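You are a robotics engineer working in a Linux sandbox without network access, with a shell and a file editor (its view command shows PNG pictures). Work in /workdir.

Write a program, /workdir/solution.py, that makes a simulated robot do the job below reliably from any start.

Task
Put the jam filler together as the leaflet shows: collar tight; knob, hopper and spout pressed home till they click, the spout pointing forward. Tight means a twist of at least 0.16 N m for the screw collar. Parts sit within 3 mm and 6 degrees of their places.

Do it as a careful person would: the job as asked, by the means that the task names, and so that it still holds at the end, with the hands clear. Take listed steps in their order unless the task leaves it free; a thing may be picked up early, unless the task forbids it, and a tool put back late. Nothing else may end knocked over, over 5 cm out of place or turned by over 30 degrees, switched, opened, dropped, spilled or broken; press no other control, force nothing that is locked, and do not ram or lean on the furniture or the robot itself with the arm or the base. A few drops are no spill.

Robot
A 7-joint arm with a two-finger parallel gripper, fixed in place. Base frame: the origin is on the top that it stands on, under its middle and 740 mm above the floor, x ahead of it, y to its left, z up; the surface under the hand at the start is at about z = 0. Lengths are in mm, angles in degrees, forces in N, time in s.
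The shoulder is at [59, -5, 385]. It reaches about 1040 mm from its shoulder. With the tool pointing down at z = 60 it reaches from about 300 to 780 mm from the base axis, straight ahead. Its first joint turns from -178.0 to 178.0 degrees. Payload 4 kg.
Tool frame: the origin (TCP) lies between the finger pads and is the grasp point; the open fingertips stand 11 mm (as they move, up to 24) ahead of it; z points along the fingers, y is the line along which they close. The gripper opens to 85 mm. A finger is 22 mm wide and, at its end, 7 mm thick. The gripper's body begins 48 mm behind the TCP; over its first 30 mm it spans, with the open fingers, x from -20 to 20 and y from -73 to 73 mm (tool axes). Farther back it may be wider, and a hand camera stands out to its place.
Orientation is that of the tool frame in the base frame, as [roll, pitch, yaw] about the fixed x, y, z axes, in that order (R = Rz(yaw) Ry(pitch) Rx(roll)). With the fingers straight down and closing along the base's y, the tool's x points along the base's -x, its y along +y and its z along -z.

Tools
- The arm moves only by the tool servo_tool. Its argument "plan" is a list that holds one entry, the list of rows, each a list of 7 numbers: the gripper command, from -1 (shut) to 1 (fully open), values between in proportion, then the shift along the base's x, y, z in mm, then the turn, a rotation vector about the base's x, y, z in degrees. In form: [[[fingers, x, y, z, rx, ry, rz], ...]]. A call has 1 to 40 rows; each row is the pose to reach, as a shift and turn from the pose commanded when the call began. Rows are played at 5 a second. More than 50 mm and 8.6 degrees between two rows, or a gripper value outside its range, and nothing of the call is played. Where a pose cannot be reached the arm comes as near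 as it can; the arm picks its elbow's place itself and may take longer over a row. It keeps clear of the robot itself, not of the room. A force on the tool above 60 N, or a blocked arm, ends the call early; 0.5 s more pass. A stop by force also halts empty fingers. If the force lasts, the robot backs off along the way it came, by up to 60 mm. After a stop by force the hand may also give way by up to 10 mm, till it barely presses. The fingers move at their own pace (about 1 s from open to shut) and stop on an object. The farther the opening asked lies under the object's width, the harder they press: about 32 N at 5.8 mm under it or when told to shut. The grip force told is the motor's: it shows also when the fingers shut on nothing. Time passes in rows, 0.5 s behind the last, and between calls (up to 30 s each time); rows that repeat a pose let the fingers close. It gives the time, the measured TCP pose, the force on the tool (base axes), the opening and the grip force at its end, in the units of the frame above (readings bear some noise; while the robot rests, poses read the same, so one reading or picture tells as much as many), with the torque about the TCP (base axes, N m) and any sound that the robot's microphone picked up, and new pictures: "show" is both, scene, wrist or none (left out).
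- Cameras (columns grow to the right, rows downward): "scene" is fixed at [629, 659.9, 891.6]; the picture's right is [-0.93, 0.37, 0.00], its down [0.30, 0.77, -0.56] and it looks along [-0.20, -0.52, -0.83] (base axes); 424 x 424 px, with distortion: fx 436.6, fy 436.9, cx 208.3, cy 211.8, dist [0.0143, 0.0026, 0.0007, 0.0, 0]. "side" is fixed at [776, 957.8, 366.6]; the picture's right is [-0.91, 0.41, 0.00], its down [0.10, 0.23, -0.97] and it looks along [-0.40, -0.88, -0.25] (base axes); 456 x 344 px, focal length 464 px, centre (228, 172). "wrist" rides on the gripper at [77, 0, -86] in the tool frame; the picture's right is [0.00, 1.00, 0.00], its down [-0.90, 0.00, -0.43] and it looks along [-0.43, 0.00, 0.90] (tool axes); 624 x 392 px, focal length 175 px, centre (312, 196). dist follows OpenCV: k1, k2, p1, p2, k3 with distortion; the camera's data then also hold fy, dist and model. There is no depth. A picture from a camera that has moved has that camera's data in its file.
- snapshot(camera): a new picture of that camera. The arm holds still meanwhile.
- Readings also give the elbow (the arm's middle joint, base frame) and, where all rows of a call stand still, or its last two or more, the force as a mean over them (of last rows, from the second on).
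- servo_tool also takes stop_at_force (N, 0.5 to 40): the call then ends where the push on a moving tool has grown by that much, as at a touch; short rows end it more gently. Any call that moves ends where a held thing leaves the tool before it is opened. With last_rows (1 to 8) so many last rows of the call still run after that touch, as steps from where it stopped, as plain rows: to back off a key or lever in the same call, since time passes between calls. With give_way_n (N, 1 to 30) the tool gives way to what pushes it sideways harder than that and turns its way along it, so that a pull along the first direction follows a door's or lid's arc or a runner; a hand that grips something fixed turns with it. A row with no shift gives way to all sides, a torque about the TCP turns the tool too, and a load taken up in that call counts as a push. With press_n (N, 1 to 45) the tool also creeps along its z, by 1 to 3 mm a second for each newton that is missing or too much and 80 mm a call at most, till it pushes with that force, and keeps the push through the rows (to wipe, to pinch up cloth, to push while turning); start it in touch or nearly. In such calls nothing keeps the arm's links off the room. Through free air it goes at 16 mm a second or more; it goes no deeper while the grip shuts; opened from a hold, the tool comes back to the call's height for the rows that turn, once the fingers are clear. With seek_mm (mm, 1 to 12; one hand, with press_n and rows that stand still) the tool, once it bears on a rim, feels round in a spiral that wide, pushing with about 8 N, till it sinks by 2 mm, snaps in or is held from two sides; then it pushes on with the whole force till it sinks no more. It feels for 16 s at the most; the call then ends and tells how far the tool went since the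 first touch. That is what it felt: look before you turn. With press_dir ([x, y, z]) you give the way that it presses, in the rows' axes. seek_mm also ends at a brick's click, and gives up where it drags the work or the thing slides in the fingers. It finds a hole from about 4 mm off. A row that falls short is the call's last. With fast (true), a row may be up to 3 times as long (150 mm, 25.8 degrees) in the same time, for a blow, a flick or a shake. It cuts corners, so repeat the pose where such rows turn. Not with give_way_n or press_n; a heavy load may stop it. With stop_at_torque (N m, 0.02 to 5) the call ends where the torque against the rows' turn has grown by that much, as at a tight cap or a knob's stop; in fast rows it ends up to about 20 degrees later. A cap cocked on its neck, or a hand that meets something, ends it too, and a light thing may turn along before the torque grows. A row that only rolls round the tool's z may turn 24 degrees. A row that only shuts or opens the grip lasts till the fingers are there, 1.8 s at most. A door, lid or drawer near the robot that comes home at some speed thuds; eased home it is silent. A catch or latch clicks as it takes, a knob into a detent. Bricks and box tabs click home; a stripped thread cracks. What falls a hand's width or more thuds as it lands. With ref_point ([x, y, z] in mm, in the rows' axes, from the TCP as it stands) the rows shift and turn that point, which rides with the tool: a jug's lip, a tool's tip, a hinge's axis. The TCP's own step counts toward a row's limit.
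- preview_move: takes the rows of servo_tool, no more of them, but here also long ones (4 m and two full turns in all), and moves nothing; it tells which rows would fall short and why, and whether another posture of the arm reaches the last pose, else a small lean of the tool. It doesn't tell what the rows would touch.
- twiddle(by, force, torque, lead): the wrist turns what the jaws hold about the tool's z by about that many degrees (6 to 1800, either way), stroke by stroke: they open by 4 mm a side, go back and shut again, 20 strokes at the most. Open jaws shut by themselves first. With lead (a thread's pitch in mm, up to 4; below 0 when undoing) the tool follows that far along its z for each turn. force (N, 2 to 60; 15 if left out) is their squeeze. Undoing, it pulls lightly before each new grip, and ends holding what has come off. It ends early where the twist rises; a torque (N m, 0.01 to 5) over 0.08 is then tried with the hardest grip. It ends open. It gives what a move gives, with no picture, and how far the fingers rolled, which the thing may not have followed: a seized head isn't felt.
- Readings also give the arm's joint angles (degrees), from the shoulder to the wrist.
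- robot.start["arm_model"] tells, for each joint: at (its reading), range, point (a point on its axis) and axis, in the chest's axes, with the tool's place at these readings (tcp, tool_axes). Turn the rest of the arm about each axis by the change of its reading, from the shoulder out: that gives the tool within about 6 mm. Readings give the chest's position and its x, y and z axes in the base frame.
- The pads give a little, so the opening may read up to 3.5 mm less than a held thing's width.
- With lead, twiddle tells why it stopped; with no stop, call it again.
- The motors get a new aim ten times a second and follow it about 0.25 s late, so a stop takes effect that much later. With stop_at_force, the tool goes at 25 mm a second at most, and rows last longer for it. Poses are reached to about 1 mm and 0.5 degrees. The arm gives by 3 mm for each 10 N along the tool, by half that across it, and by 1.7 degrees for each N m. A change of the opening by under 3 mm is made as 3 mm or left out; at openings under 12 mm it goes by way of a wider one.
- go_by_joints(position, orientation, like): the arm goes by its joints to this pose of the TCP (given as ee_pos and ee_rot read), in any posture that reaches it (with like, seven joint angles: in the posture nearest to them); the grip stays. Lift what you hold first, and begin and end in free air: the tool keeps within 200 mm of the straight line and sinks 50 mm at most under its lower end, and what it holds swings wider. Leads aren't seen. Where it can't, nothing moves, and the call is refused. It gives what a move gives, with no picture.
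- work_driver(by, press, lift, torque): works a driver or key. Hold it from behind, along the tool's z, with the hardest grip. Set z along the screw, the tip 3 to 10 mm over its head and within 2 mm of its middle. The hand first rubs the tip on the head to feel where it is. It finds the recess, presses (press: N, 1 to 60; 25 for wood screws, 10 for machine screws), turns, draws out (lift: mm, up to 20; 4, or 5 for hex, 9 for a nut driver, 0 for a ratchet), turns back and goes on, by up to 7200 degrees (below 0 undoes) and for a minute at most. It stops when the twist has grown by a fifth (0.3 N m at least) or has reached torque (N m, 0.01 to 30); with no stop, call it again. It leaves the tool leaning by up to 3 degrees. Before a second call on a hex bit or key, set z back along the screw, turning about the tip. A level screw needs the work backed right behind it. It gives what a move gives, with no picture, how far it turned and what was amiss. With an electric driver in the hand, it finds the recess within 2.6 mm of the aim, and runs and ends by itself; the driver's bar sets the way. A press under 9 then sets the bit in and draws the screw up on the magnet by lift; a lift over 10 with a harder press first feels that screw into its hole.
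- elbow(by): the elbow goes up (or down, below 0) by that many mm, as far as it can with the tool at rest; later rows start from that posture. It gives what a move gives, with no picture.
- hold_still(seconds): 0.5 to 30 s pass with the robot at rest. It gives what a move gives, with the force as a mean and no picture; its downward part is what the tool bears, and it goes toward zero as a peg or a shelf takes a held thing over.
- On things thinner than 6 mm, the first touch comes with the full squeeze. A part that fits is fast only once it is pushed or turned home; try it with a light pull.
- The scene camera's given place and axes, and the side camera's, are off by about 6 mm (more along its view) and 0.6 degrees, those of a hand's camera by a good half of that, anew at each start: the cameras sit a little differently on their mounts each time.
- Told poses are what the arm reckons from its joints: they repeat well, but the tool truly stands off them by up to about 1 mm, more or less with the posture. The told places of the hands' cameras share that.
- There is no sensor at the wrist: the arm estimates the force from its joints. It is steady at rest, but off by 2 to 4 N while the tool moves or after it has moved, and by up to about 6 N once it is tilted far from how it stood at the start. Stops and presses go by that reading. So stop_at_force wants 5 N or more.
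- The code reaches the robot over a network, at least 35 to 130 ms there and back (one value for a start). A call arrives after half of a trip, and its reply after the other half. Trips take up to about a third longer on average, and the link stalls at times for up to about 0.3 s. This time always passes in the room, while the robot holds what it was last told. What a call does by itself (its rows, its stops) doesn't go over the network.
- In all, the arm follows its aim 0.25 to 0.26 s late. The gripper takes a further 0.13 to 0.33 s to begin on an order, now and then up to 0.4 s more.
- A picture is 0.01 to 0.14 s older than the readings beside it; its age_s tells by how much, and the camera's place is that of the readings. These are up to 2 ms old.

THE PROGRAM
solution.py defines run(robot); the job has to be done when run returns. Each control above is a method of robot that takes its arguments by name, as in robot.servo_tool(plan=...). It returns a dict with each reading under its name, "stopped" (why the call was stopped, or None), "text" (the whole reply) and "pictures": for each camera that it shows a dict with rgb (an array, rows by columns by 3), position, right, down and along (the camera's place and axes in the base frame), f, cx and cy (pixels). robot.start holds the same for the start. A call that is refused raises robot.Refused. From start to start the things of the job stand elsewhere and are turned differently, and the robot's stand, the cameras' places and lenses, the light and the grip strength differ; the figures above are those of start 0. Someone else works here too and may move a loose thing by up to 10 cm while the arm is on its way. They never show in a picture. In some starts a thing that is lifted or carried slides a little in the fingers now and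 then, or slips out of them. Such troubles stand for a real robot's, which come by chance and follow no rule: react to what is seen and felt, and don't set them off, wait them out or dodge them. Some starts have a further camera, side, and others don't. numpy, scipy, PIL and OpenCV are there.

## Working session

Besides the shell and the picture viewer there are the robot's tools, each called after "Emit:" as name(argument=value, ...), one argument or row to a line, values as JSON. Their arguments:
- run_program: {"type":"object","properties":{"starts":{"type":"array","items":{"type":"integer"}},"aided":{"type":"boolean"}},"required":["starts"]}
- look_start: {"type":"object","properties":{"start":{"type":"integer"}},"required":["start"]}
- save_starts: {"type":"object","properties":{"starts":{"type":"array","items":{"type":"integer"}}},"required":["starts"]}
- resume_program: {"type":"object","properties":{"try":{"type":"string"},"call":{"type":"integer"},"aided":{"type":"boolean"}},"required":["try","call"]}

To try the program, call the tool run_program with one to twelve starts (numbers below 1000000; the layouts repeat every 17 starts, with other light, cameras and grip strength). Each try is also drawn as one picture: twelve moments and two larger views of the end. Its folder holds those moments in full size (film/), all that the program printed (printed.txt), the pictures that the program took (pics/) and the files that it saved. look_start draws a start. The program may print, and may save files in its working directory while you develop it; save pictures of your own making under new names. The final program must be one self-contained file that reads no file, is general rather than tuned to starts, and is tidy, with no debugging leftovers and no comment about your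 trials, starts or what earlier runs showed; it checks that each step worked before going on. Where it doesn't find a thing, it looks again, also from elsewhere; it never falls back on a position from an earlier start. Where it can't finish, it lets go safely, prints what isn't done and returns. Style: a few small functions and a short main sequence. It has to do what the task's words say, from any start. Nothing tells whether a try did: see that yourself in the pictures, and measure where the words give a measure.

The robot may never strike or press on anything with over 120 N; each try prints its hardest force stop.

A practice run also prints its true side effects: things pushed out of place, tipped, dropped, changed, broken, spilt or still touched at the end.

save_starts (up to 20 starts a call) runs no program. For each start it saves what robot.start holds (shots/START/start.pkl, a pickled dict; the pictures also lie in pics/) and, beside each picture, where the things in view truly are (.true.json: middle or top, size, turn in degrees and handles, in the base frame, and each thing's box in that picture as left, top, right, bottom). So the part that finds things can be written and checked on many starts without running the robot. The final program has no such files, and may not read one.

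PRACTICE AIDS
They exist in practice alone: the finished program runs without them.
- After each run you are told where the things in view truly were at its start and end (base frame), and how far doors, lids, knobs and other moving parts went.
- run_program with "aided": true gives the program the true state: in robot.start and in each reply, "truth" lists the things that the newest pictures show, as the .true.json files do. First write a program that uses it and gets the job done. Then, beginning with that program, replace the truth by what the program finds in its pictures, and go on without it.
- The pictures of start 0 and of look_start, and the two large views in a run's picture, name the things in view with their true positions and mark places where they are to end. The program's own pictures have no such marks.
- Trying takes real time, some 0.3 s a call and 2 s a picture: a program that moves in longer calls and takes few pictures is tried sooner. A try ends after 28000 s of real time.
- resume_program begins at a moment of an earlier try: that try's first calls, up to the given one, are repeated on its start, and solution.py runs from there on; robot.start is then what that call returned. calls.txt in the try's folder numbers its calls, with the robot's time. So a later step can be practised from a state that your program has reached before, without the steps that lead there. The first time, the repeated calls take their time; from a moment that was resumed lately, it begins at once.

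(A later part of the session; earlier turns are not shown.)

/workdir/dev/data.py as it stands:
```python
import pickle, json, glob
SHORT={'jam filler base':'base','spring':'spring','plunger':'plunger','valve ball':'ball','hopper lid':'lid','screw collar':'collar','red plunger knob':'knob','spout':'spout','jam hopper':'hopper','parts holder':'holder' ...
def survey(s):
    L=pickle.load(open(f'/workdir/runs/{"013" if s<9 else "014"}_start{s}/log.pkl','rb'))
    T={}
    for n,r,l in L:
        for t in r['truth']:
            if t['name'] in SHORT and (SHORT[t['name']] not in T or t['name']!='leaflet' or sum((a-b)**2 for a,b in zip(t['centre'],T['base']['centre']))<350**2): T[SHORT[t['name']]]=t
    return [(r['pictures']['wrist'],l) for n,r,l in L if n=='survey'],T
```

```bash
cd /workdir && cat src/b_vision.py src/c_find.py
```

```text
# ---------------------------------------------------------------- pictures

class View:
    """A picture with its camera's place. fix corrects that place (shift, turn, in the camera's axes)."""

    def __init__(self, picture, tool=None, gap=None, fix=np.zeros(6)):
        self.picture, self.rgb, self.tool, self.gap = picture, picture["rgb"], tool, gap
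        self.focal = np.array([picture["f"], picture.get("fy", picture["f"])])
        self.middle = np.array([picture["cx"], picture["cy"]]) - 0.5
        self.fields = {}
        self.correct(fix)

    def correct(self, fix):
        axes = np.c_[self.picture["right"], self.picture["down"], self.picture["along"]]
        self.eye, self.axes = self.picture["position"] + axes @ fix[:3], axes @ turn(fix[3:])
        self.free = np.ones(self.rgb.shape[:2], np.float32)
        if self.tool is not None:
            hand = finger_links(self.gap) + [bar((-38, -68), (38, -68), 40, 24)]
            self.free = self.without([to_world(self.tool, piece) for piece in hand], 2 if fix.any() else 8).free

    def without(self, pieces, margin=2):
        """The same view with convex pieces blotted out."""
        blot, view = np.zeros(self.free.shape, np.uint8), copy(self)
        for piece in pieces:
            ahead = piece[(piece - self.eye) @ self.axes[:, 2] > 10]
            if len(ahead):
                cv2.fillConvexPoly(blot, cv2.convexHull(self.project(ahead).round().astype(np.int32)), 1)
        view.free = self.free * (1 - cv2.dilate(blot, np.ones((2 * margin + 1,) * 2, np.uint8)))
        view.fields = {}
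        return view

    def project(self, points):
        local = (points - self.eye) @ self.axes
        return self.middle + self.focal * local[..., :2] / np.maximum(local[..., 2:], 1)

    def rays(self, pixels):
        return unit(np.c_[(pixels - self.middle) / self.focal, np.ones(len(pixels))] @ self.axes.T)

    def sample(self, image, points):
        """An image's values where a 2D array of points shows; 0 outside of the picture."""
        return cv2.remap(image, self.project(points).astype(np.float32), None, cv2.INTER_LINEAR)

    def edges(self, blur):
        """Edge strength times (cos, sin) of twice the edge normal's angle."""
        if blur not in self.fields:
            image = cv2.GaussianBlur(np.sqrt(self.rgb.astype(np.float32)), (0, 0), 0.6)
            dx, dy = cv2.Scharr(image, -1, 1, 0) / 32, cv2.Scharr(image, -1, 0, 1) / 32
            field = np.dstack([(dx * dx - dy * dy).mean(2), 2 * (dx * dy).mean(2)])
            strength = np.sqrt(np.linalg.norm(field, axis=2, keepdims=True)) + 1e-6
            field = field / strength / (strength + 0.5) * self.free[..., None]
            self.fields[blur] = cv2.GaussianBlur(field, (0, 0), blur) if blur else field
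        return self.fields[blur]

    def paint(self, colour):
        """Where the picture has that colour."""
        if colour not in self.fields:
            image = cv2.GaussianBlur(self.rgb.astype(np.float32), (0, 0), 0.7) + 4
            pale = image[(image.min(2) > 0.7 * image.max(2)) & (image.mean(2) > np.percentile(image.mean(2), 60))]
            r, g, b = cv2.split(image / np.median(pale, 0) if len(pale) else image / 160)
            most, least = np.maximum.reduce([r, g, b]), np.minimum.reduce([r, g, b])
            masks = {"red": (r > 1.6 * g) & (g < 1.35 * b), "yellow": (g > 1.6 * b) & (g > 0.6 * r) & (r > 0.5),
                     "brown": (r > 1.7 * b) & (g > 1.25 * b) & (g < 0.8 * r) & (g < 0.8),
                     "blue": b > 1.6 * r, "black": (most < 0.62) & (most < 1.6 * least), "grey": most < 1.6 * least,
                     "pale": (least > 0.6) & (most < 1.25 * least)}
            backdrop = cv2.medianBlur(self.rgb, 2 * int(2700 / max(self.eye[2], 150)) + 1)
            detail = abs(np.sqrt(self.rgb, dtype=np.float32) - np.sqrt(backdrop, dtype=np.float32)).mean(2)
            masks["steel"] = np.clip(cv2.GaussianBlur(detail * masks["grey"], (0, 0), 1) - 0.2, 0, 0.8)
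            self.fields.update({name: (mask * self.free).astype(np.float32) for name, mask in masks.items()})
        return self.fields[colour]


def feature_matches(views):
    """For pairs of views, the pixels in which both show the same spot."""
    sift, found, pairs = cv2.SIFT_create(contrastThreshold=0.012), [], []
    for view in views:
        keys, words = sift.detectAndCompute(cv2.cvtColor(view.rgb, cv2.COLOR_RGB2GRAY), view.free.astype(np.uint8))
        found.append((np.array([key.pt for key in keys]) - 0.25, words))
    for i, j in zip(*np.triu_indices(len(views), 1)):
        best = [(m.queryIdx, m.trainIdx) for m, n in cv2.BFMatcher().knnMatch(found[i][1], found[j][1], k=2)
                if m.distance < 0.75 * n.distance]
        if best and np.linalg.norm(views[i].eye - views[j].eye) > 40:
            first, second = np.array(best).T
            pairs.append((views[i], views[j], found[i][0][first], found[j][0][second]))
    return pairs


def triangulate(pairs, fix=np.zeros(6)):
    """Where the matched rays meet, by how many pixels they miss, and the sine between them."""
    rows = []
    for one, other, pixels, other_pixels in pairs:
        (p, a), (q, b) = [(v.eye + v.axes @ fix[:3], v.rays(uv) @ v.axes @ turn(fix[3:]).T @ v.axes.T)
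                          for v, uv in ((one, pixels), (other, other_pixels))]
        normal, line = np.cross(a, b), unit(q - p)
        miss = one.focal[0] * (normal @ line) / np.sqrt((np.cross(a, line) ** 2 + np.cross(b, line) ** 2).sum(1))
        depth = (np.cross(q - p, b) * normal).sum(1) / np.maximum((normal ** 2).sum(1), 1e-9)
        rows.append(np.c_[p + a * depth[:, None], np.where(depth > 80, miss, 99), np.linalg.norm(normal, axis=1)])
    rows = np.concatenate(rows)
    return rows[:, :3], rows[:, 3], rows[:, 4]


def calibrate(pairs):
    """The correction of the hand camera's place that makes matched rays meet, the top's spots at z = 0."""
    def misses(fix, good, on_top):
        points, miss, sine = triangulate(pairs, fix)
        return np.r_[miss[good], (points[:, 2] * sine)[on_top] * 0.3, fix / [4, 4, 4, 0.4, 0.4, 0.4] * 0.3]

    fix = np.zeros(6)
    for limit, band in ((5, 0), (1.5, 4), (1, 2.5)):
        points, miss, sine = triangulate(pairs, fix)
        good = abs(miss) < limit
        on_top = good & (abs(points[:, 2]) < band)
        fix = least_squares(misses, fix, loss="cauchy", f_scale=0.4, args=(good, on_top)).x
    return fix


# ---------------------------------------------------------------- finding parts

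def batch(frames, points):
    """Points, one set for all frames or one for each, in the world."""
    return points @ frames[:, :3, :3].transpose(0, 2, 1) + frames[:, None, :3, 3]


def edge_match(view, points, tangents, blur):
    """How well each row of outline points lies on the picture's edges, and how much of it is in sight."""
    pixels = view.project(points)
    du, dv = np.moveaxis(unit(view.project(points + tangents) - pixels), -1, 0)
    pixels = pixels.astype(np.float32)
    field, free = (cv2.remap(image, pixels, None, cv2.INTER_LINEAR) for image in (view.edges(blur), view.free))
    return (field[..., 0] * (dv * dv - du * du) - field[..., 1] * 2 * du * dv).mean(1), free.mean(1)


def paint_match(shape, frames, views):
    spots = batch(frames, shape.spots)
    painted = sum(view.sample(view.paint(shape.colour), spots).mean(1) for view in views)
    return painted / (sum(view.sample(view.free, spots).mean(1) for view in views) + 0.1)


def rough_match(shape, frames, views, blur):
    """The evidence for a shape at each of many frames."""
    matches = []
    for view in views:
        eyes = ((view.eye - frames[:, None, :3, 3]) @ frames[:, :3, :3])[:, 0] - shape.heart
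        sketch = shape.sketches[(eyes @ DIRECTIONS.T).argmax(1)]
        matches.append(edge_match(view, batch(frames, sketch[:, 0]), sketch[:, 1] @ frames[:, :3, :3].transpose(0, 2, 1), blur))
    match, sight = np.sum(matches, 0)
    return match / (sight + 0.15 * len(views)) * paint_match(shape, frames, views)


def nudged(shape, frame, steps):
    """The frame after each of some steps: shifts, and turns about the shape's heart."""
    frames, heart = np.tile(frame, (len(steps), 1, 1)), to_world(frame, shape.heart)
    frames[:, :3, :3] = turn(steps[:, 3:]) @ frame[:3, :3]
    frames[:, :3, 3] = heart + steps[:, :3] - frames[:, :3, :3] @ shape.heart
    return frames


def outline_in(view, shape, frame, covers):
    """The shape's outline as a view sees it, without what the covers (shape, frame) hide."""
    points, tangents = shape.outline(to_local(frame, view.eye))
    for cover, cover_frame in covers:
        seen = ~cover.hides(to_local(cover_frame, to_world(frame, points)), to_local(cover_frame, view.eye))
        points, tangents = points[seen], tangents[seen]
    return points, tangents


def fit(shape, frame, views, freedom, covers=(), stiffness=0):
    """The best frame nearby and its evidence. Each row of freedom is a likely step (shift, turn)."""
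    random, spread, gone = np.random.default_rng(0), np.eye(len(freedom)), 0
    for blur in (2, 2, 1, 1, 1, 0.6, 0.6, 0.6, 0.6, 0.6, 0.6):
        draws = random.multivariate_normal(np.zeros(len(freedom)), spread, 30 * len(freedom))
        draws = np.r_[draws[:1] * 0, draws, -draws]
        frames, matches = nudged(shape, frame, draws @ freedom), [np.zeros((2, len(draws)))]
        for view in views:
            points, tangents = outline_in(view, shape, frame, covers)
            if len(points) > 8:
                matches.append(edge_match(view, batch(frames, points), tangents @ frames[:, :3, :3].transpose(0, 2, 1), blur))
        match, sight = np.sum(matches, 0)
        score = match / (sight[0] + 0.15 * len(views))
        best = draws[np.argsort(stiffness * ((gone + draws) ** 2).sum(1) - score)[:len(draws) // 8]]
        frame, gone = nudged(shape, frame, best.mean(0, keepdims=True) @ freedom)[0], gone + best.mean(0)
        spread = best.T @ best / len(best) + 0.1 * spread
    return frame, score[0]


def freedom_of(shape, frame, resting):
    """The steps open to a part that rests on a level top, or that lies anyhow."""
    swing = np.degrees(3 / shape.size)
    steps = np.diag([3, 3, 3, swing, swing, swing])
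    if resting:
        return steps[[0, 1] if shape.round and abs(frame[2, 2]) > 0.99 else [0, 1, 5]]
    return np.r_[steps[:3], np.c_[np.zeros((3, 3)), swing * frame[:3, :3].T][:2 if shape.round else 3]]


def rests(name, fallen):
    """The frames in which a part may rest with its heart above the origin."""
    shape, frames = SHAPES[name], []
    for tilt, roll in USUAL_RESTS.get(name, [(0, 0)]) + FALLEN_RESTS.get(name, []) * fallen:
        axes = turn(tilt * Y) @ turn(roll * Z)
        lowest = ((shape.pieces[-1] if name == "spout" else shape.skin) @ axes[2]).min()
        for yaw in [0] if shape.round and tilt % 180 == 0 else np.arange(0, 360, 12 if shape.size < 100 else 6):
            turned = turn(yaw * Z) @ axes
            frames.append(pose(-(turned @ shape.heart) * [1, 1, 0] - lowest * Z, turned))
    return np.array(frames)


# Tilt and roll of a part as it lies: the spout on either side or with its nozzle over the table's edge.
USUAL_RESTS = {"spout": [(90, 7), (-90, -7), (90, 90)]}
FALLEN_RESTS = {"spring": [(90, 0)], "plunger": [(96, 0)], "collar": [(180, 0), (90, 0)], "knob": [(180, 0), (58, 0)],
                "hopper": [(180, 0), (90, 0)], "lid": [(180, 0), (130, 0)]}


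def likely_places(shape, views, centre, reach):
    """Places near centre, first those where the pictures show the shape's colour or, for a grey one, edges."""
    steps = np.arange(-reach, reach + 1, np.clip(shape.size / 8, 3, 6))
    grid = np.stack(np.meshgrid(steps, steps, [0]), -1)[:, :, 0] + centre * [1, 1, 0]
    raised = grid + (shape.heart[2] if shape.round else 10) * Z
    clues = [np.linalg.norm(view.edges(0), axis=2) if shape.colour == "grey" else view.paint(shape.colour) for view in views]
    clue = sum(view.sample(image, raised) for view, image in zip(views, clues))
    clue = clue / (sum(view.sample(view.free, raised) for view in views) + 0.15 * len(views))
    clue = cv2.GaussianBlur(clue, (0, 0), max(2, shape.size / 16))
    return grid.reshape(-1, 3)[np.argsort(-clue.ravel())]


def search(name, views, scene, centre, reach, fallen=False):
    """Where a part rests within reach of centre: frames with their evidence, the best first."""
    shape, attitudes, views = SHAPES[name], rests(name, fallen), scene.unexplained(views, name)
    places = likely_places(shape, views, centre, reach)[:min(15000, 200000 // len(attitudes))]
    frames = np.tile(attitudes[:, None], (1, len(places), 1, 1))
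    frames[..., :3, 3] += places + np.outer(scene.level(places), Z) * (not shape.blocks)
    paint = np.concatenate([paint_match(shape, some, views) for some in frames])
    frames, found = frames.reshape(-1, 4, 4)[np.argsort(-paint, kind="stable")[:15000]], []
    scores, hearts = rough_match(shape, frames, views, 1), batch(frames, shape.heart[None])[:, 0]
    for _ in range(8 if name == "spout" else 4):
        best = scores.argmax()
        frame, evidence = fit(shape, frames[best], views, freedom_of(shape, frames[best], name != "spout"))
        found.append((frame, evidence * paint_match(shape, frame[None], views)[0]))
        alike = (frames[:, :3, :3] * frames[best, :3, :3]).sum((1, 2)) > 2.5
        scores[alike & (np.linalg.norm(hearts - hearts[best], axis=1) < 10 + shape.size / 4)] = -1
    return sorted(found, key=lambda item: -item[1])
```

```bash
cd /workdir && cat src/d_scene.py src/e_arm.py
```

```text
# ---------------------------------------------------------------- the scene

def find_leaflet(points):
    """The leaning sheet on which most of the points above the top lie, as a shape and its frame."""
    points, best = points[(points[:, 2] > 20) & (points[:, 2] < 280)], []
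    for yaw in range(0, 360, 2):
        axes = turn(yaw * Z) @ turn(63 * X)
        offsets = points @ axes[:, 2]
        near = abs(offsets[:, None] - offsets) < 5
        if len(points) and near.sum(1).max() > len(best):
            best, frame = points[near[near.sum(1).argmax()]], pose(axes=axes)
    if len(best) < 12:
        return []
    across, _, offset = to_local(frame, best).T
    left, right = np.percentile(across, [2, 98])
    foot = np.array([(left + right) / 2, -offset.mean() * frame[2, 2] / frame[2, 1], offset.mean()])
    half_width = max(430 - (right - left) / 2, 230)
    return [(Shape("grey", (0, 0, 0), blocks=[(half_width, 152, -8, 2)]), moved(frame, to_world(frame, foot + 149 * Y)))]


def find_clutter(views, centre):
    """Points in the space that the brown things of the neighbouring job may take up."""
    steps = np.arange(-450, 451, 9)
    grid = np.stack(np.meshgrid(steps, steps, np.arange(8, 120, 14)), -1).reshape(len(steps), -1, 3) + centre * [1, 1, 0]
    brown = sum(view.sample(cv2.morphologyEx(view.paint("brown"), cv2.MORPH_CLOSE, np.ones((7, 7))), grid) for view in views)
    sight = sum(view.sample(view.free, grid) for view in views)
    taken = (brown > 0.7 * sight) & (sight > 1.5)
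    return grid[np.logical_and.accumulate(taken.reshape(len(steps), len(steps), -1), 2).reshape(taken.shape)]


class Scene:
    """What is known to stand on the top: the job's things by name, and others to keep clear of."""

    def __init__(self):
        self.frames, self.fitted, self.views = {}, [], []
        self.others, self.clutter = STAND, cKDTree(np.zeros((1, 3)))

    def things(self, but=()):
        return [(SHAPES[name], frame) for name, frame in self.frames.items() if name not in but] + self.others

    def clearance(self, points, but=(), most=40):
        """How far each point is from the nearest thing, up to most."""
        flat = points.reshape(-1, 3)
        room = np.minimum(self.clutter.query(flat, distance_upper_bound=most + 6)[0] - 6, most)
        for shape, frame in self.things(but):
            local = to_local(frame, flat)
            near = ((local > shape.skin.min(0) - most) & (local < shape.skin.max(0) + most)).all(1)
            if near.any():
                room[near] = np.minimum(room[near], shape.distance(local[near]))
        return room.reshape(points.shape[:-1])

    def level(self, places):
        """The height of the top, or of the plate that lies on it, at each place."""
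        height = np.zeros(len(places))
        for name in {"base", "holder"} & set(self.frames):
            local = abs(to_local(self.frames[name], places))
            for x, y, _, top in SHAPES[name].blocks:
                height[(local[:, 0] < x) & (local[:, 1] < y)] = top
        return height

    def unexplained(self, views, name):
        """The views without what is known to be something other than the named part."""
        pieces = [to_world(frame, piece) for shape, frame in self.things([name, "holder"])
                  for piece in shape.pieces if piece[:, 2].max() > 10.5 or not shape.blocks or shape.colour == "grey"]
        views = [view.without(pieces, 1) for view in views]
        for view in views:
            view.free *= 1 - cv2.dilate(cv2.morphologyEx(view.paint("brown"), cv2.MORPH_OPEN, np.ones((2, 2))), np.ones((9, 9)))
            view.fields = {}
        return views


# ---------------------------------------------------------------- the arm

class Trouble(Exception):
    """A step didn't go as it should."""


def hand_axes(heading, tilt=0):
    """Fingers down and the camera toward heading, then tilted about the line along which they close."""
    return turn(heading * Z) @ np.diag([1.0, -1, -1]) @ turn(tilt * Y)


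def posture(tools):
    """For each tool pose, the wrist's roll and how many degrees the joints stay from their limits."""
    x, y, z = (tools[:, :3, 3] - 310 * tools[:, :3, 2] - SHOULDER).T
    elbow = np.arccos(np.clip((x * x + y * y + z * z - 421 ** 2 - 314 ** 2) / (2 * 421 * 314), -1, 1))
    slope = np.arctan2(np.hypot(x, y), z) - np.arctan2(314 * np.sin(elbow), 421 + 314 * np.cos(elbow)) + elbow
    wrist = Rotation.from_euler("ZY", np.c_[np.arctan2(y, x), slope]).inv().as_matrix() @ tools[:, :3, :3]
    elbow, bend = np.degrees(elbow), np.degrees(np.arccos(np.clip(wrist[:, 2, 2], -1, 1)))
    swivel = np.degrees(np.arctan2(wrist[:, 1, 2], wrist[:, 0, 2]))
    back, straight = 180 * (abs(swivel) > 100), np.clip(1 - bend / 25, 0, 1)
    swivel = wrap(swivel + back)
    roll = wrap(180 + back - np.degrees(np.arctan2(wrist[:, 2, 1], -wrist[:, 2, 0])) - swivel * straight)
    return roll, np.min([elbow - 14, 142 - elbow, 112 - bend, 100 - abs(swivel) + 200 * straight, 140 - abs(roll)], 0)


def polar(tool, roll):
    """A tool pose as radius, azimuth, height, twist and tilt, the twist on the turn that the wrist's roll is on."""
    offset, lean = tool[:3, 3] - SHOULDER, np.cross(-Z, tool[:3, 2])
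    heading = bearing(turn(-unit(lean) * angle_between(-Z, tool[:3, 2])) @ tool[:3, 0])
    twist = roll + wrap(heading - bearing(offset) - roll)
    return np.r_[np.hypot(*offset[:2]), bearing(offset), tool[2, 3], twist, rotation_vector(hand_axes(heading).T @ tool[:3, :3])]


def from_polar(c):
    return pose(SHOULDER * X + turn(c[1] * Z) @ [c[0], 0, c[2]], hand_axes(c[1] + c[3]) @ turn(c[4:]))


def sweep(a, b):
    """Tool poses from one polar pose to another, a row's length apart."""
    d = b - a
    length = np.linalg.norm([d[0], np.radians(d[1]) * max(a[0], b[0]), d[2]])
    count = int(max(length / 40, (abs(d[1] + d[3]) + np.linalg.norm(d[4:])) / 8)) + 1
    return [from_polar(a + d * (i + 1) / count) for i in range(count)]


def raised(c, height):
    """A polar pose at another height, drawn in as far as the arm's reach needs."""
    c = np.r_[c[:2], height, c[3:]]
    while c[0] > 400 and np.linalg.norm(to_world(from_polar(c), -310 * Z) - SHOULDER) > 730:
        c[0] -= 3
    return c


class Arm:
    """The robot's arm, with the last readings, its camera's correction and what it holds."""

    def __init__(self, robot):
        self.robot, self.opening, self.fix = robot, 85, np.zeros(6)
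        self.held, self.hold, self.clicked = None, None, False
        self.note(robot.start)

    def note(self, reply):
        self.reply, self.gap, self.roll = reply, reply["finger_gap"], reply["joint angles"][6]
        self.tool = pose(reply["ee_pos"], Rotation.from_euler("xyz", reply["ee_rot"], degrees=True).as_matrix())
        self.clicked |= any(line.startswith("heard") and ("snap" in line or "click" in line) for line in reply["text"].split("\n"))
        return reply

    def follow(self, tools, **options):
        """Plays tool poses as rows. Returns why they were stopped, if they were."""
        start, fingers = self.tool, self.opening / 42.5 - 1
        for first in range(0, len(tools), 40):
            rows = [[fingers, *(t[:3, 3] - start[:3, 3]), *rotation_vector(t[:3, :3] @ start[:3, :3].T)] for t in tools[first:first + 40]]
            self.note(self.robot.servo_tool(plan=[np.round(rows, 3).tolist()], **options))
            if self.held and self.opening == 0 and self.gap < 2.5:
                lost, self.held = self.held, None
                raise Trouble(f"the {lost} left the fingers")
            if self.reply["stopped"]:
                return self.reply["stopped"]
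            start = tools[first:first + 40][-1]

    def line(self, goal, step=15, **options):
        shift, swing = goal[:3, 3] - self.tool[:3, 3], rotation_vector(goal[:3, :3] @ self.tool[:3, :3].T)
        count = int(max(np.linalg.norm(shift) / step, np.linalg.norm(swing) / 6)) + 1
        shares = [*np.linspace(0, 1, count + 1)[1:], 1]
        return self.follow([pose(self.tool[:3, 3] + s * shift, turn(s * swing) @ self.tool[:3, :3]) for s in shares], **options)

    def settle(self, goal):
        """Works off what the joints' friction leaves of a move."""
        for _ in range(3):
            if np.abs(goal - self.tool)[:3, 3].max() > 0.25 or np.abs(goal - self.tool)[:3, :3].max() > 0.004:
                self.line(goal)

    def grip(self, opening):
        self.opening = float(np.clip(opening, 0, 85))
        self.follow([self.tool] * 2)

    def look(self):
        return View(self.robot.snapshot(camera="wrist")["pictures"]["wrist"], self.tool, self.gap, self.fix)

    def points(self):
        """Points on the hand and on what it holds, in the tool frame."""
        load = [to_world(self.hold, SHAPES[self.held].skin)] if self.held else []
        return np.concatenate(finger_links(self.gap) + [HAND_BODY] + load)

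    def travel(self, goal, scene):
        """Goes to a pose by way of the lowest height at which the way across is clear."""
        a, b, ways = polar(self.tool, self.roll), polar(goal, posture(goal[None])[0][0]), []
        for height in np.arange(max(a[2], b[2]), max(a[2], b[2], 400) + 1, 20):
            up, over = raised(a, height), raised(b, height)
            across = np.array(sweep(up, (up + over) / 2) + sweep((up + over) / 2, over) + [from_polar(up)])
            points = batch(across, self.points())
            ways.append((min(scene.clearance(points, [self.held]).min(), points[..., 2].min() - 15, 25), -height, up, over))
            if ways[-1][0] == 25:
                break
        _, _, up, over = max(ways, key=lambda way: way[:2])
        stopped = self.follow(sweep(a, up) + sweep(up, over) + sweep(over, b) + [goal] * 2)
        if stopped or np.linalg.norm(self.tool[:3, 3] - goal[:3, 3]) > 8:
            raise Trouble(f"the arm didn't get there ({stopped})")
```

```bash
cd /workdir && cat src/f_plan.py dev/hook.py dev/load.py dev/t7.py dev/t9.py
```

```text
# ---------------------------------------------------------------- choosing poses

Grasp = namedtuple("Grasp", "tool width cost")  # the tool's pose is in the part's frame
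Plan = namedtuple("Plan", "cost grasp goal")

# Where a part is pinched: height on its axis and width, each with how far the fingertips reach past it.
PINCHES = {
    "spring": [(30, 22.7, 7), (26, 22.7, 1.5)],
    "plunger": [(72, 10, 11), (45, 10, 0), (45, 10, -2)],
    "collar": [(11, 48.8, 7), (11, 48.8, 3), (9, 48.8, 0)],
    "knob": [(22, 38, 8), (22, 38, 2)],
    "ball": [(9, 18, 6.5), (9, 18, 4), (9, 18, 2)],
    "hopper": [(88, 5, 10)],
    "lid": [(29, 23.7, 12), (29, 23.7, 7), (29, 23.7, 2)],
    "spout": [(25, 23, 6), (25, 23, 1), (25, 23, -1)],
}
OPEN_BY, RELEASE_BY = 14, 8


def pinches(point, closing, width, depth, cost, count=24):
    """Grasps from all round that close along one line on a point."""
    approaches = turn(np.outer(np.arange(count) * 360 / count, closing)) @ (Z if abs(closing[2]) < 0.5 else X)
    return [Grasp(pose(point + (depth - fingertip(width)) * z, np.c_[np.cross(y, z), y, z]), width, cost)
            for z in approaches for y in (closing, -closing)]


@cache
def grasps(name):
    """The ways to hold a part. The spout is held by its hexagon or, only to be moved, lengthwise or by its nozzle."""
    found = []
    for rank, (height, width, depth) in enumerate(PINCHES[name]):
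        for spin in np.arange(0, 180, 6 if name == "spout" else 15):
            closing = turn(spin * Z) @ Y
            if name == "spout":
                across = round(width * np.cos(np.radians((spin + 30) % 60 - 30)))
                found += pinches(height * Z, closing, across, depth, 0.5 * rank, 48)
            else:
                for offset in (-43, 43) if name == "hopper" else (0,):
                    found += pinches(height * Z + offset * closing, closing, width, depth, 0.5 * rank)
    for rank, depth in enumerate((4, 2, 0) if name == "spout" else ()):
        found += pinches(np.array([0, -4, 29]), Z, 58, depth + 3, 2 + rank / 2)
        found += pinches(np.array([0, -24, 54]), Z, 8, depth, 3 + rank / 2)
    return found


def strain(scene, tools, width, opening, name):
    """How awkward each tool pose is for a grip of a width that opens so far; infinite where it can't be had."""
    cost, slack = np.full(len(tools), np.inf), posture(tools)[1]
    fingers = np.concatenate(finger_links(opening) + finger_links(width)[::5])
    possible = (slack > 0) & (tools[:, 2, 2] < -0.55) & ((tools[:, 2, :3] @ fingers.T).min(1) + tools[:, 2, 3] > 1.2)
    if possible.any():
        near = scene.clearance(batch(tools[possible], fingers), [name], 20).min(1) - 1
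        far = scene.clearance(batch(tools[possible], HAND_BODY), [name]).min(1) - 3
        cost[possible] = (15 / (slack[possible] + 3) + 4 * np.hypot(*tools[possible, :2, 2].T)
                          + 6 / np.maximum(near, 1e-6) + 30 / np.maximum(far, 1e-6))
    return np.where(cost < 60, cost, np.inf)


def picks(scene, name, frame):
    """The grasps by which a part can be taken where it lies, each with its cost, the easiest first."""
    found = []
    for width in {grasp.width for grasp in grasps(name)}:
        some = [grasp for grasp in grasps(name) if grasp.width == width]
        costs = strain(scene, frame @ np.array([grasp.tool for grasp in some]), width, width + OPEN_BY, name)
        hand = np.concatenate(finger_links(width + OPEN_BY) + [HAND_BODY])
        found += [(cost + grasp.cost, grasp) for cost, grasp in zip(costs, some)
                  if cost < np.inf and SHAPES[name].distance(to_world(grasp.tool, hand)).min() > 1.5]
    return sorted(found, key=lambda item: item[0])


def best_plan(scene, name, frame, goals, goal_costs):
    """The easiest grasp that takes a part from a frame to one of the goal frames, or None."""
    plans, tried = [], set()
    for cost, grasp in picks(scene, name, frame):
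        kind = tuple(grasp.tool[2].round(2)) if SHAPES[name].round else len(tried)
        if kind not in tried and len(tried) < 60 and (goals[:, 2, :3] @ grasp.tool[:3, 2]).min() < -0.55:
            tried.add(kind)
            costs = cost + goal_costs + strain(scene, goals @ grasp.tool, grasp.width, grasp.width + RELEASE_BY, name)
            plans.append(Plan(costs.min(), grasp, goals[costs.argmin()]))
    return min((plan for plan in plans if plan.cost < np.inf), key=lambda plan: plan.cost, default=None)


def viewpoint(scene, arm, point, earlier):
    """A tool pose from which the hand camera has a clear sight of a point, from above or, after earlier views, aslant."""
    azimuth, tools, costs = bearing(point - SHOULDER), [], []
    for distance, lean, (tilt, aside), twist in product((200, 250, 320), (-20, 0, 18, 36), ((0, 0), (0, 22), (18, 22)), range(-120, 121, 30)):
        axes = turn(turn(azimuth * Z) @ Y * -lean) @ hand_axes(azimuth + twist, tilt)
        sight = axes @ turn(-aside * Y) @ Z
        tools.append(pose(point - distance * sight - axes @ CAMERA, axes))
        apart = min([angle_between(sight, point - view.eye) for view in earlier] + [40 if earlier else -angle_between(sight, -Z)])
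        costs.append(distance / 50 - apart / 6 + abs(twist - arm.roll) / 100)
    tools = np.array(tools)
    rays = np.linspace(point, batch(tools, CAMERA[None])[:, 0], 16, axis=1)[:, 3:]
    blocked = np.maximum(25 - scene.clearance(rays).min(1), 0)
    hand = scene.clearance(batch(tools, np.concatenate(finger_links(arm.gap))[::4])).min(1)
    costs = costs + strain(scene, tools, arm.gap, arm.gap, None) + blocked / 6 + np.where(hand < 25, 50, 0)
    if costs.min() > 50:
        raise Trouble("there is no room to look from")
    return tools[costs.argmin()]


# ======================= development hooks (not part of the final file)
import pickle as _pk, time as _time, traceback as _tb
_SHORT={'jam filler base':'base','spring':'spring','plunger':'plunger','valve ball':'ball','hopper lid':'lid','screw collar':'collar','red plunger knob':'knob','spout':'spout','jam hopper':'hopper','parts holder':'holder'}
_S=dict(truth={},log=[],calls=0,t0=_time.time(),arm=None,scene=None,looks=0)
def note(kind,name,frame,value,before=None,text=''):
    sk=SHAPES[name].skin; w=to_world(frame,sk); c=to_world(frame,(sk.min(0)+sk.max(0))/2); t=_S['truth'].get(name); e=''
    if t is not None and kind in('survey','close','wider','refit','held','hover','seated'):
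        e=f"err {(c-t['centre']).round(1)} tilt {angle_between(frame[:3,2],Z):.0f}/{t['tilt']}"+(f" yaw {wrap(bearing(frame[:3,0])-t['yaw']):.1f}" if name in('base','spout') else '')
    elif kind in('survey','close','wider','refit','held','hover','seated'): e=f"at {c.round(1)} tilt {angle_between(frame[:3,2],Z):.0f}"
    if before is not None: e+=f" d {(c-to_world(before,(sk.min(0)+sk.max(0))/2)).round(1)}"
    print(f"{_S['calls']:3d} {_time.time()-_S['t0']:3.0f}s {kind} {name} {value:.2f} {e} {text}".replace('\n',' | '),flush=True)
    a,sc=_S['arm'],_S['scene']
    _S['log'].append(('note',dict(kind=kind,name=name,frame=frame,value=value,before=before,call=_S['calls'],frames=dict(sc.frames),fitted=list(sc.fitted),held=a.held,hold=a.hold,fix=a.fix,truth=dict(_S['truth']))))
class _Robot:
    def __init__(s,r): s.r=r; s.start=r.start; s.Refused=r.Refused
    def __getattr__(s,k):
        def f(**kw):
            r=getattr(s.r,k)(**kw); _S['calls']+=1
            for t in r.get('truth') or []:
                if t['name'] in _SHORT: _S['truth'][_SHORT[t['name']]]=t
            a=_S['arm']
            if k=='snapshot': _S['log'].append(('look',dict(picture=r['pictures'][kw['camera']],tool=a.tool,gap=a.gap,call=_S['calls'],truth=dict(_S['truth']))))
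            else:
                _S['log'].append(('move',dict(call=_S['calls'],reply={x:y for x,y in r.items() if x not in('truth','pictures')},kw={x:y for x,y in kw.items() if x!='plan'},truth=dict(_S['truth']))))
                h=[l for l in r['text'].split('\n') if l.startswith('heard')]
                if h or (r['stopped'] and 'as was asked' not in r['stopped'] and k!='twiddle'): print(f"{_S['calls']:3d}      *",h,r['stopped'],r['ee_pos'],r['finger_gap'],flush=True)
            return r
        return f
_Arm,_Scene,_run,_persist=Arm,Scene,run,persist
class Arm(_Arm):
    def __init__(s,r): _S['arm']=s; super().__init__(r)
class Scene(_Scene):
    def __init__(s): _S['scene']=s; super().__init__()
def _state():
    a,sc=_S['arm'],_S['scene']
    return dict(call=_S['calls'],fix=a.fix,opening=a.opening,clicked=a.clicked,frames=dict(sc.frames),fitted=list(sc.fitted),others=[(s.blocks,f) for s,f in sc.others[3:]],clutter=sc.clutter.data,truth=dict(_S['truth']))
def persist(step,arm,scene,name):
    print(f"--- {_S['calls']} {step.__name__} {name}",flush=True); _S['log'].append(('state',dict(step=(step.__name__,name),**_state())))
    return _persist(step,arm,scene,name)
def _restore(arm,scene,log,st):
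    arm.fix,arm.opening,arm.clicked=st['fix'],st['opening'],st['clicked']; scene.frames,scene.fitted=dict(st['frames']),list(st['fitted'])
    scene.others=STAND+[(Shape('grey',(0,0,0),blocks=b),f) for b,f in st['others']]; scene.clutter=cKDTree(st['clutter']); _S['calls']=st['call']; _S['truth']=dict(st['truth'])
    scene.views=[View(d['picture'],d['tool'],d['gap'],arm.fix) for k,d in log if k=='look'][:7]
def run(robot):
    global survey,TRIES
    TRIES=min(TRIES,DEV_TRIES)
    if RESUME:
        log=_pk.load(open(f'/workdir/runs/{RESUME[0]}/log.pkl','rb')); st=[d for k,d in log if k=='state' and d['call']==RESUME[1]][0]
        survey=lambda arm,scene:_restore(arm,scene,log,st)
        _S['log']=[e for e in log if e[1]['call']<=RESUME[1] and not (e[0]=='state' and e[1]['call']==RESUME[1])]
        del STEPS[:[(s.__name__,n) for s,n in STEPS].index(st['step'])]
    if UNTIL: del STEPS[UNTIL:]
    import sys,io
    out=sys.stdout; sys.stdout=f=open('trace.txt','w')
    try: _run(_Robot(robot))
    except Exception: print(_tb.format_exc())
    finally:
        _pk.dump(_S['log'],open('log.pkl','wb')); f.close(); sys.stdout=out
        print(''.join(l[:150].rstrip()+'\n' for l in open('trace.txt') if not l.strip()[:1].isdigit() and not l.startswith('---'))[-700:])
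import sys,glob,pickle,time
sys.path.insert(0,'/workdir/dev')
from data import *
from u import montage
for f in sorted(glob.glob('/workdir/src/*.py')): exec(compile(open(f).read(),f,'exec'))
def toolof(l): return pose(l['ee_pos'],Rotation.from_euler('xyz',l['ee_rot'],degrees=True).as_matrix())
def draw(view,items,c,half=60,n=300):
    import u
    p=dict(rgb=view.rgb,position=view.eye,right=view.axes[:,0],down=view.axes[:,1],along=view.axes[:,2],f=view.focal[0],cx=view.middle[0]+.5,cy=view.middle[1]+.5)
    v=u.virt(p,c,half,n); im=v['rgb'].copy()
    for k,(sh,T) in enumerate(items):
        P,_=sh.outline(to_local(T,view.eye))
        for q in u.proj(v,to_world(T,P)): cv2.circle(im,(int(q[0]*8),int(q[1]*8)),6,[(0,255,0),(255,0,255),(255,255,0)][k%3],-1,cv2.LINE_AA,3)
    return im
_NOTES=[]
def note(*a,**k): pass
def runlog(r): return pickle.load(open(glob.glob(f'/workdir/runs/{r}*/log.pkl')[0],'rb'))
def looks(L): return [d for k,d in L if k=='look']
def notes(L,*kinds): return [d for k,d in L if k=='note' and (not kinds or d['kind'] in kinds)]
def viewof(d,fix): return View(d['picture'],d['tool'],d['gap'],fix)
def mid(n,F):
    sk=SHAPES[n].skin; return to_world(F,(sk.min(0)+sk.max(0))/2)
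np.set_printoptions(precision=2,suppress=True,linewidth=170)
exec(open('/workdir/dev/load.py').read())
def scene_at(L,call):
    st=[d for k,d in L if k=='state' and d['call']<=call][-1]; sc=Scene(); n=[d for d in notes(L) if d['call']<=call][-1]
    sc.frames,sc.fitted=dict(n['frames']),list(n['fitted']); sc.others=STAND+[(Shape('grey',(0,0,0),blocks=b),f) for b,f in st['others']]; sc.clutter=cKDTree(st['clutter'])
    sc.views=[viewof(d,st['fix']) for d in looks(L)[:7]]
    return sc
if __name__=='__main__':
    L=runlog('016_start2'); sc=scene_at(L,27)
    for c,g in picks(sc,'spring',sc.frames['spring'])[:6]: print(round(c,2),g.cost,g.tool[:3,2])
    sc=scene_at(L,178); P=picks(sc,'spout',sc.frames['spout']); print(len(P))
    for c,g in P[:12]: print(round(c,2),g.cost,g.width,g.tool[:3,2])
exec(open('/workdir/dev/load.py').read())
def samples(name,runs):
    out=[]
    for r in runs:
        L=runlog(r); D=looks(L); N=[n for n in notes(L) if n['name']==name]
        for n in N:
            if n['kind']=='hover' and n['value']>.2:
                k=[i for i,d in enumerate(D) if d['call']==n['call']][0]; V=[viewof(d,n['fix']) for d in D[k-2:k+1]]
                F,_=fit(SHAPES[name],n['before'],V[:1],freedom_of(SHAPES[name],n['before'],True)/2)
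                out+=[(v,F) for v in V]; off=F[:3,3]-n['before'][:3,3]
        h=[n for n in N if n['kind']=='held'][:1]
        for n in h:
            d=[d for d in D if d['call']==n['call']][0]; out.append((viewof(d,n['fix']),n['before']))
    return out
def ringmap(name,S,rs,zs):
    sh=SHAPES[name]; a=np.linspace(0,2*np.pi,60,endpoint=False); u=np.c_[np.cos(a),np.sin(a),0*a]; t=np.c_[-np.sin(a),np.cos(a),0*a]
    M=np.zeros((len(zs),len(rs)))
    for v,F in S:
        P=(rs[None,:,None,None]*u+zs[:,None,None,None]*Z).reshape(-1,60,3); eye=to_local(F,v.eye)
        m,s=edge_match(v,to_world(F,P),np.broadcast_to(t@F[:3,:3].T,P.shape),0); M+=m.reshape(M.shape)
    return M/len(S)
if __name__=='__main__':
    from scipy.ndimage import maximum_filter
    for name in sys.argv[1].split(','):
        S=samples(name,sys.argv[2].split(',')); sh=SHAPES[name]; R=sh.skin[:,0].max(); H=sh.skin[:,2].max()
        rs,zs=np.arange(3,R+3,.25),np.arange(-3,H+4,.5); M=ringmap(name,S,rs,zs)
        pk=np.argwhere((M==maximum_filter(M,5))&(M>.45*M.max())); print(name,len(S),[(float(rs[j]),float(zs[i]),round(float(M[i,j]),2)) for i,j in sorted(pk,key=lambda p:-M[tuple(p)])[:8]])
```

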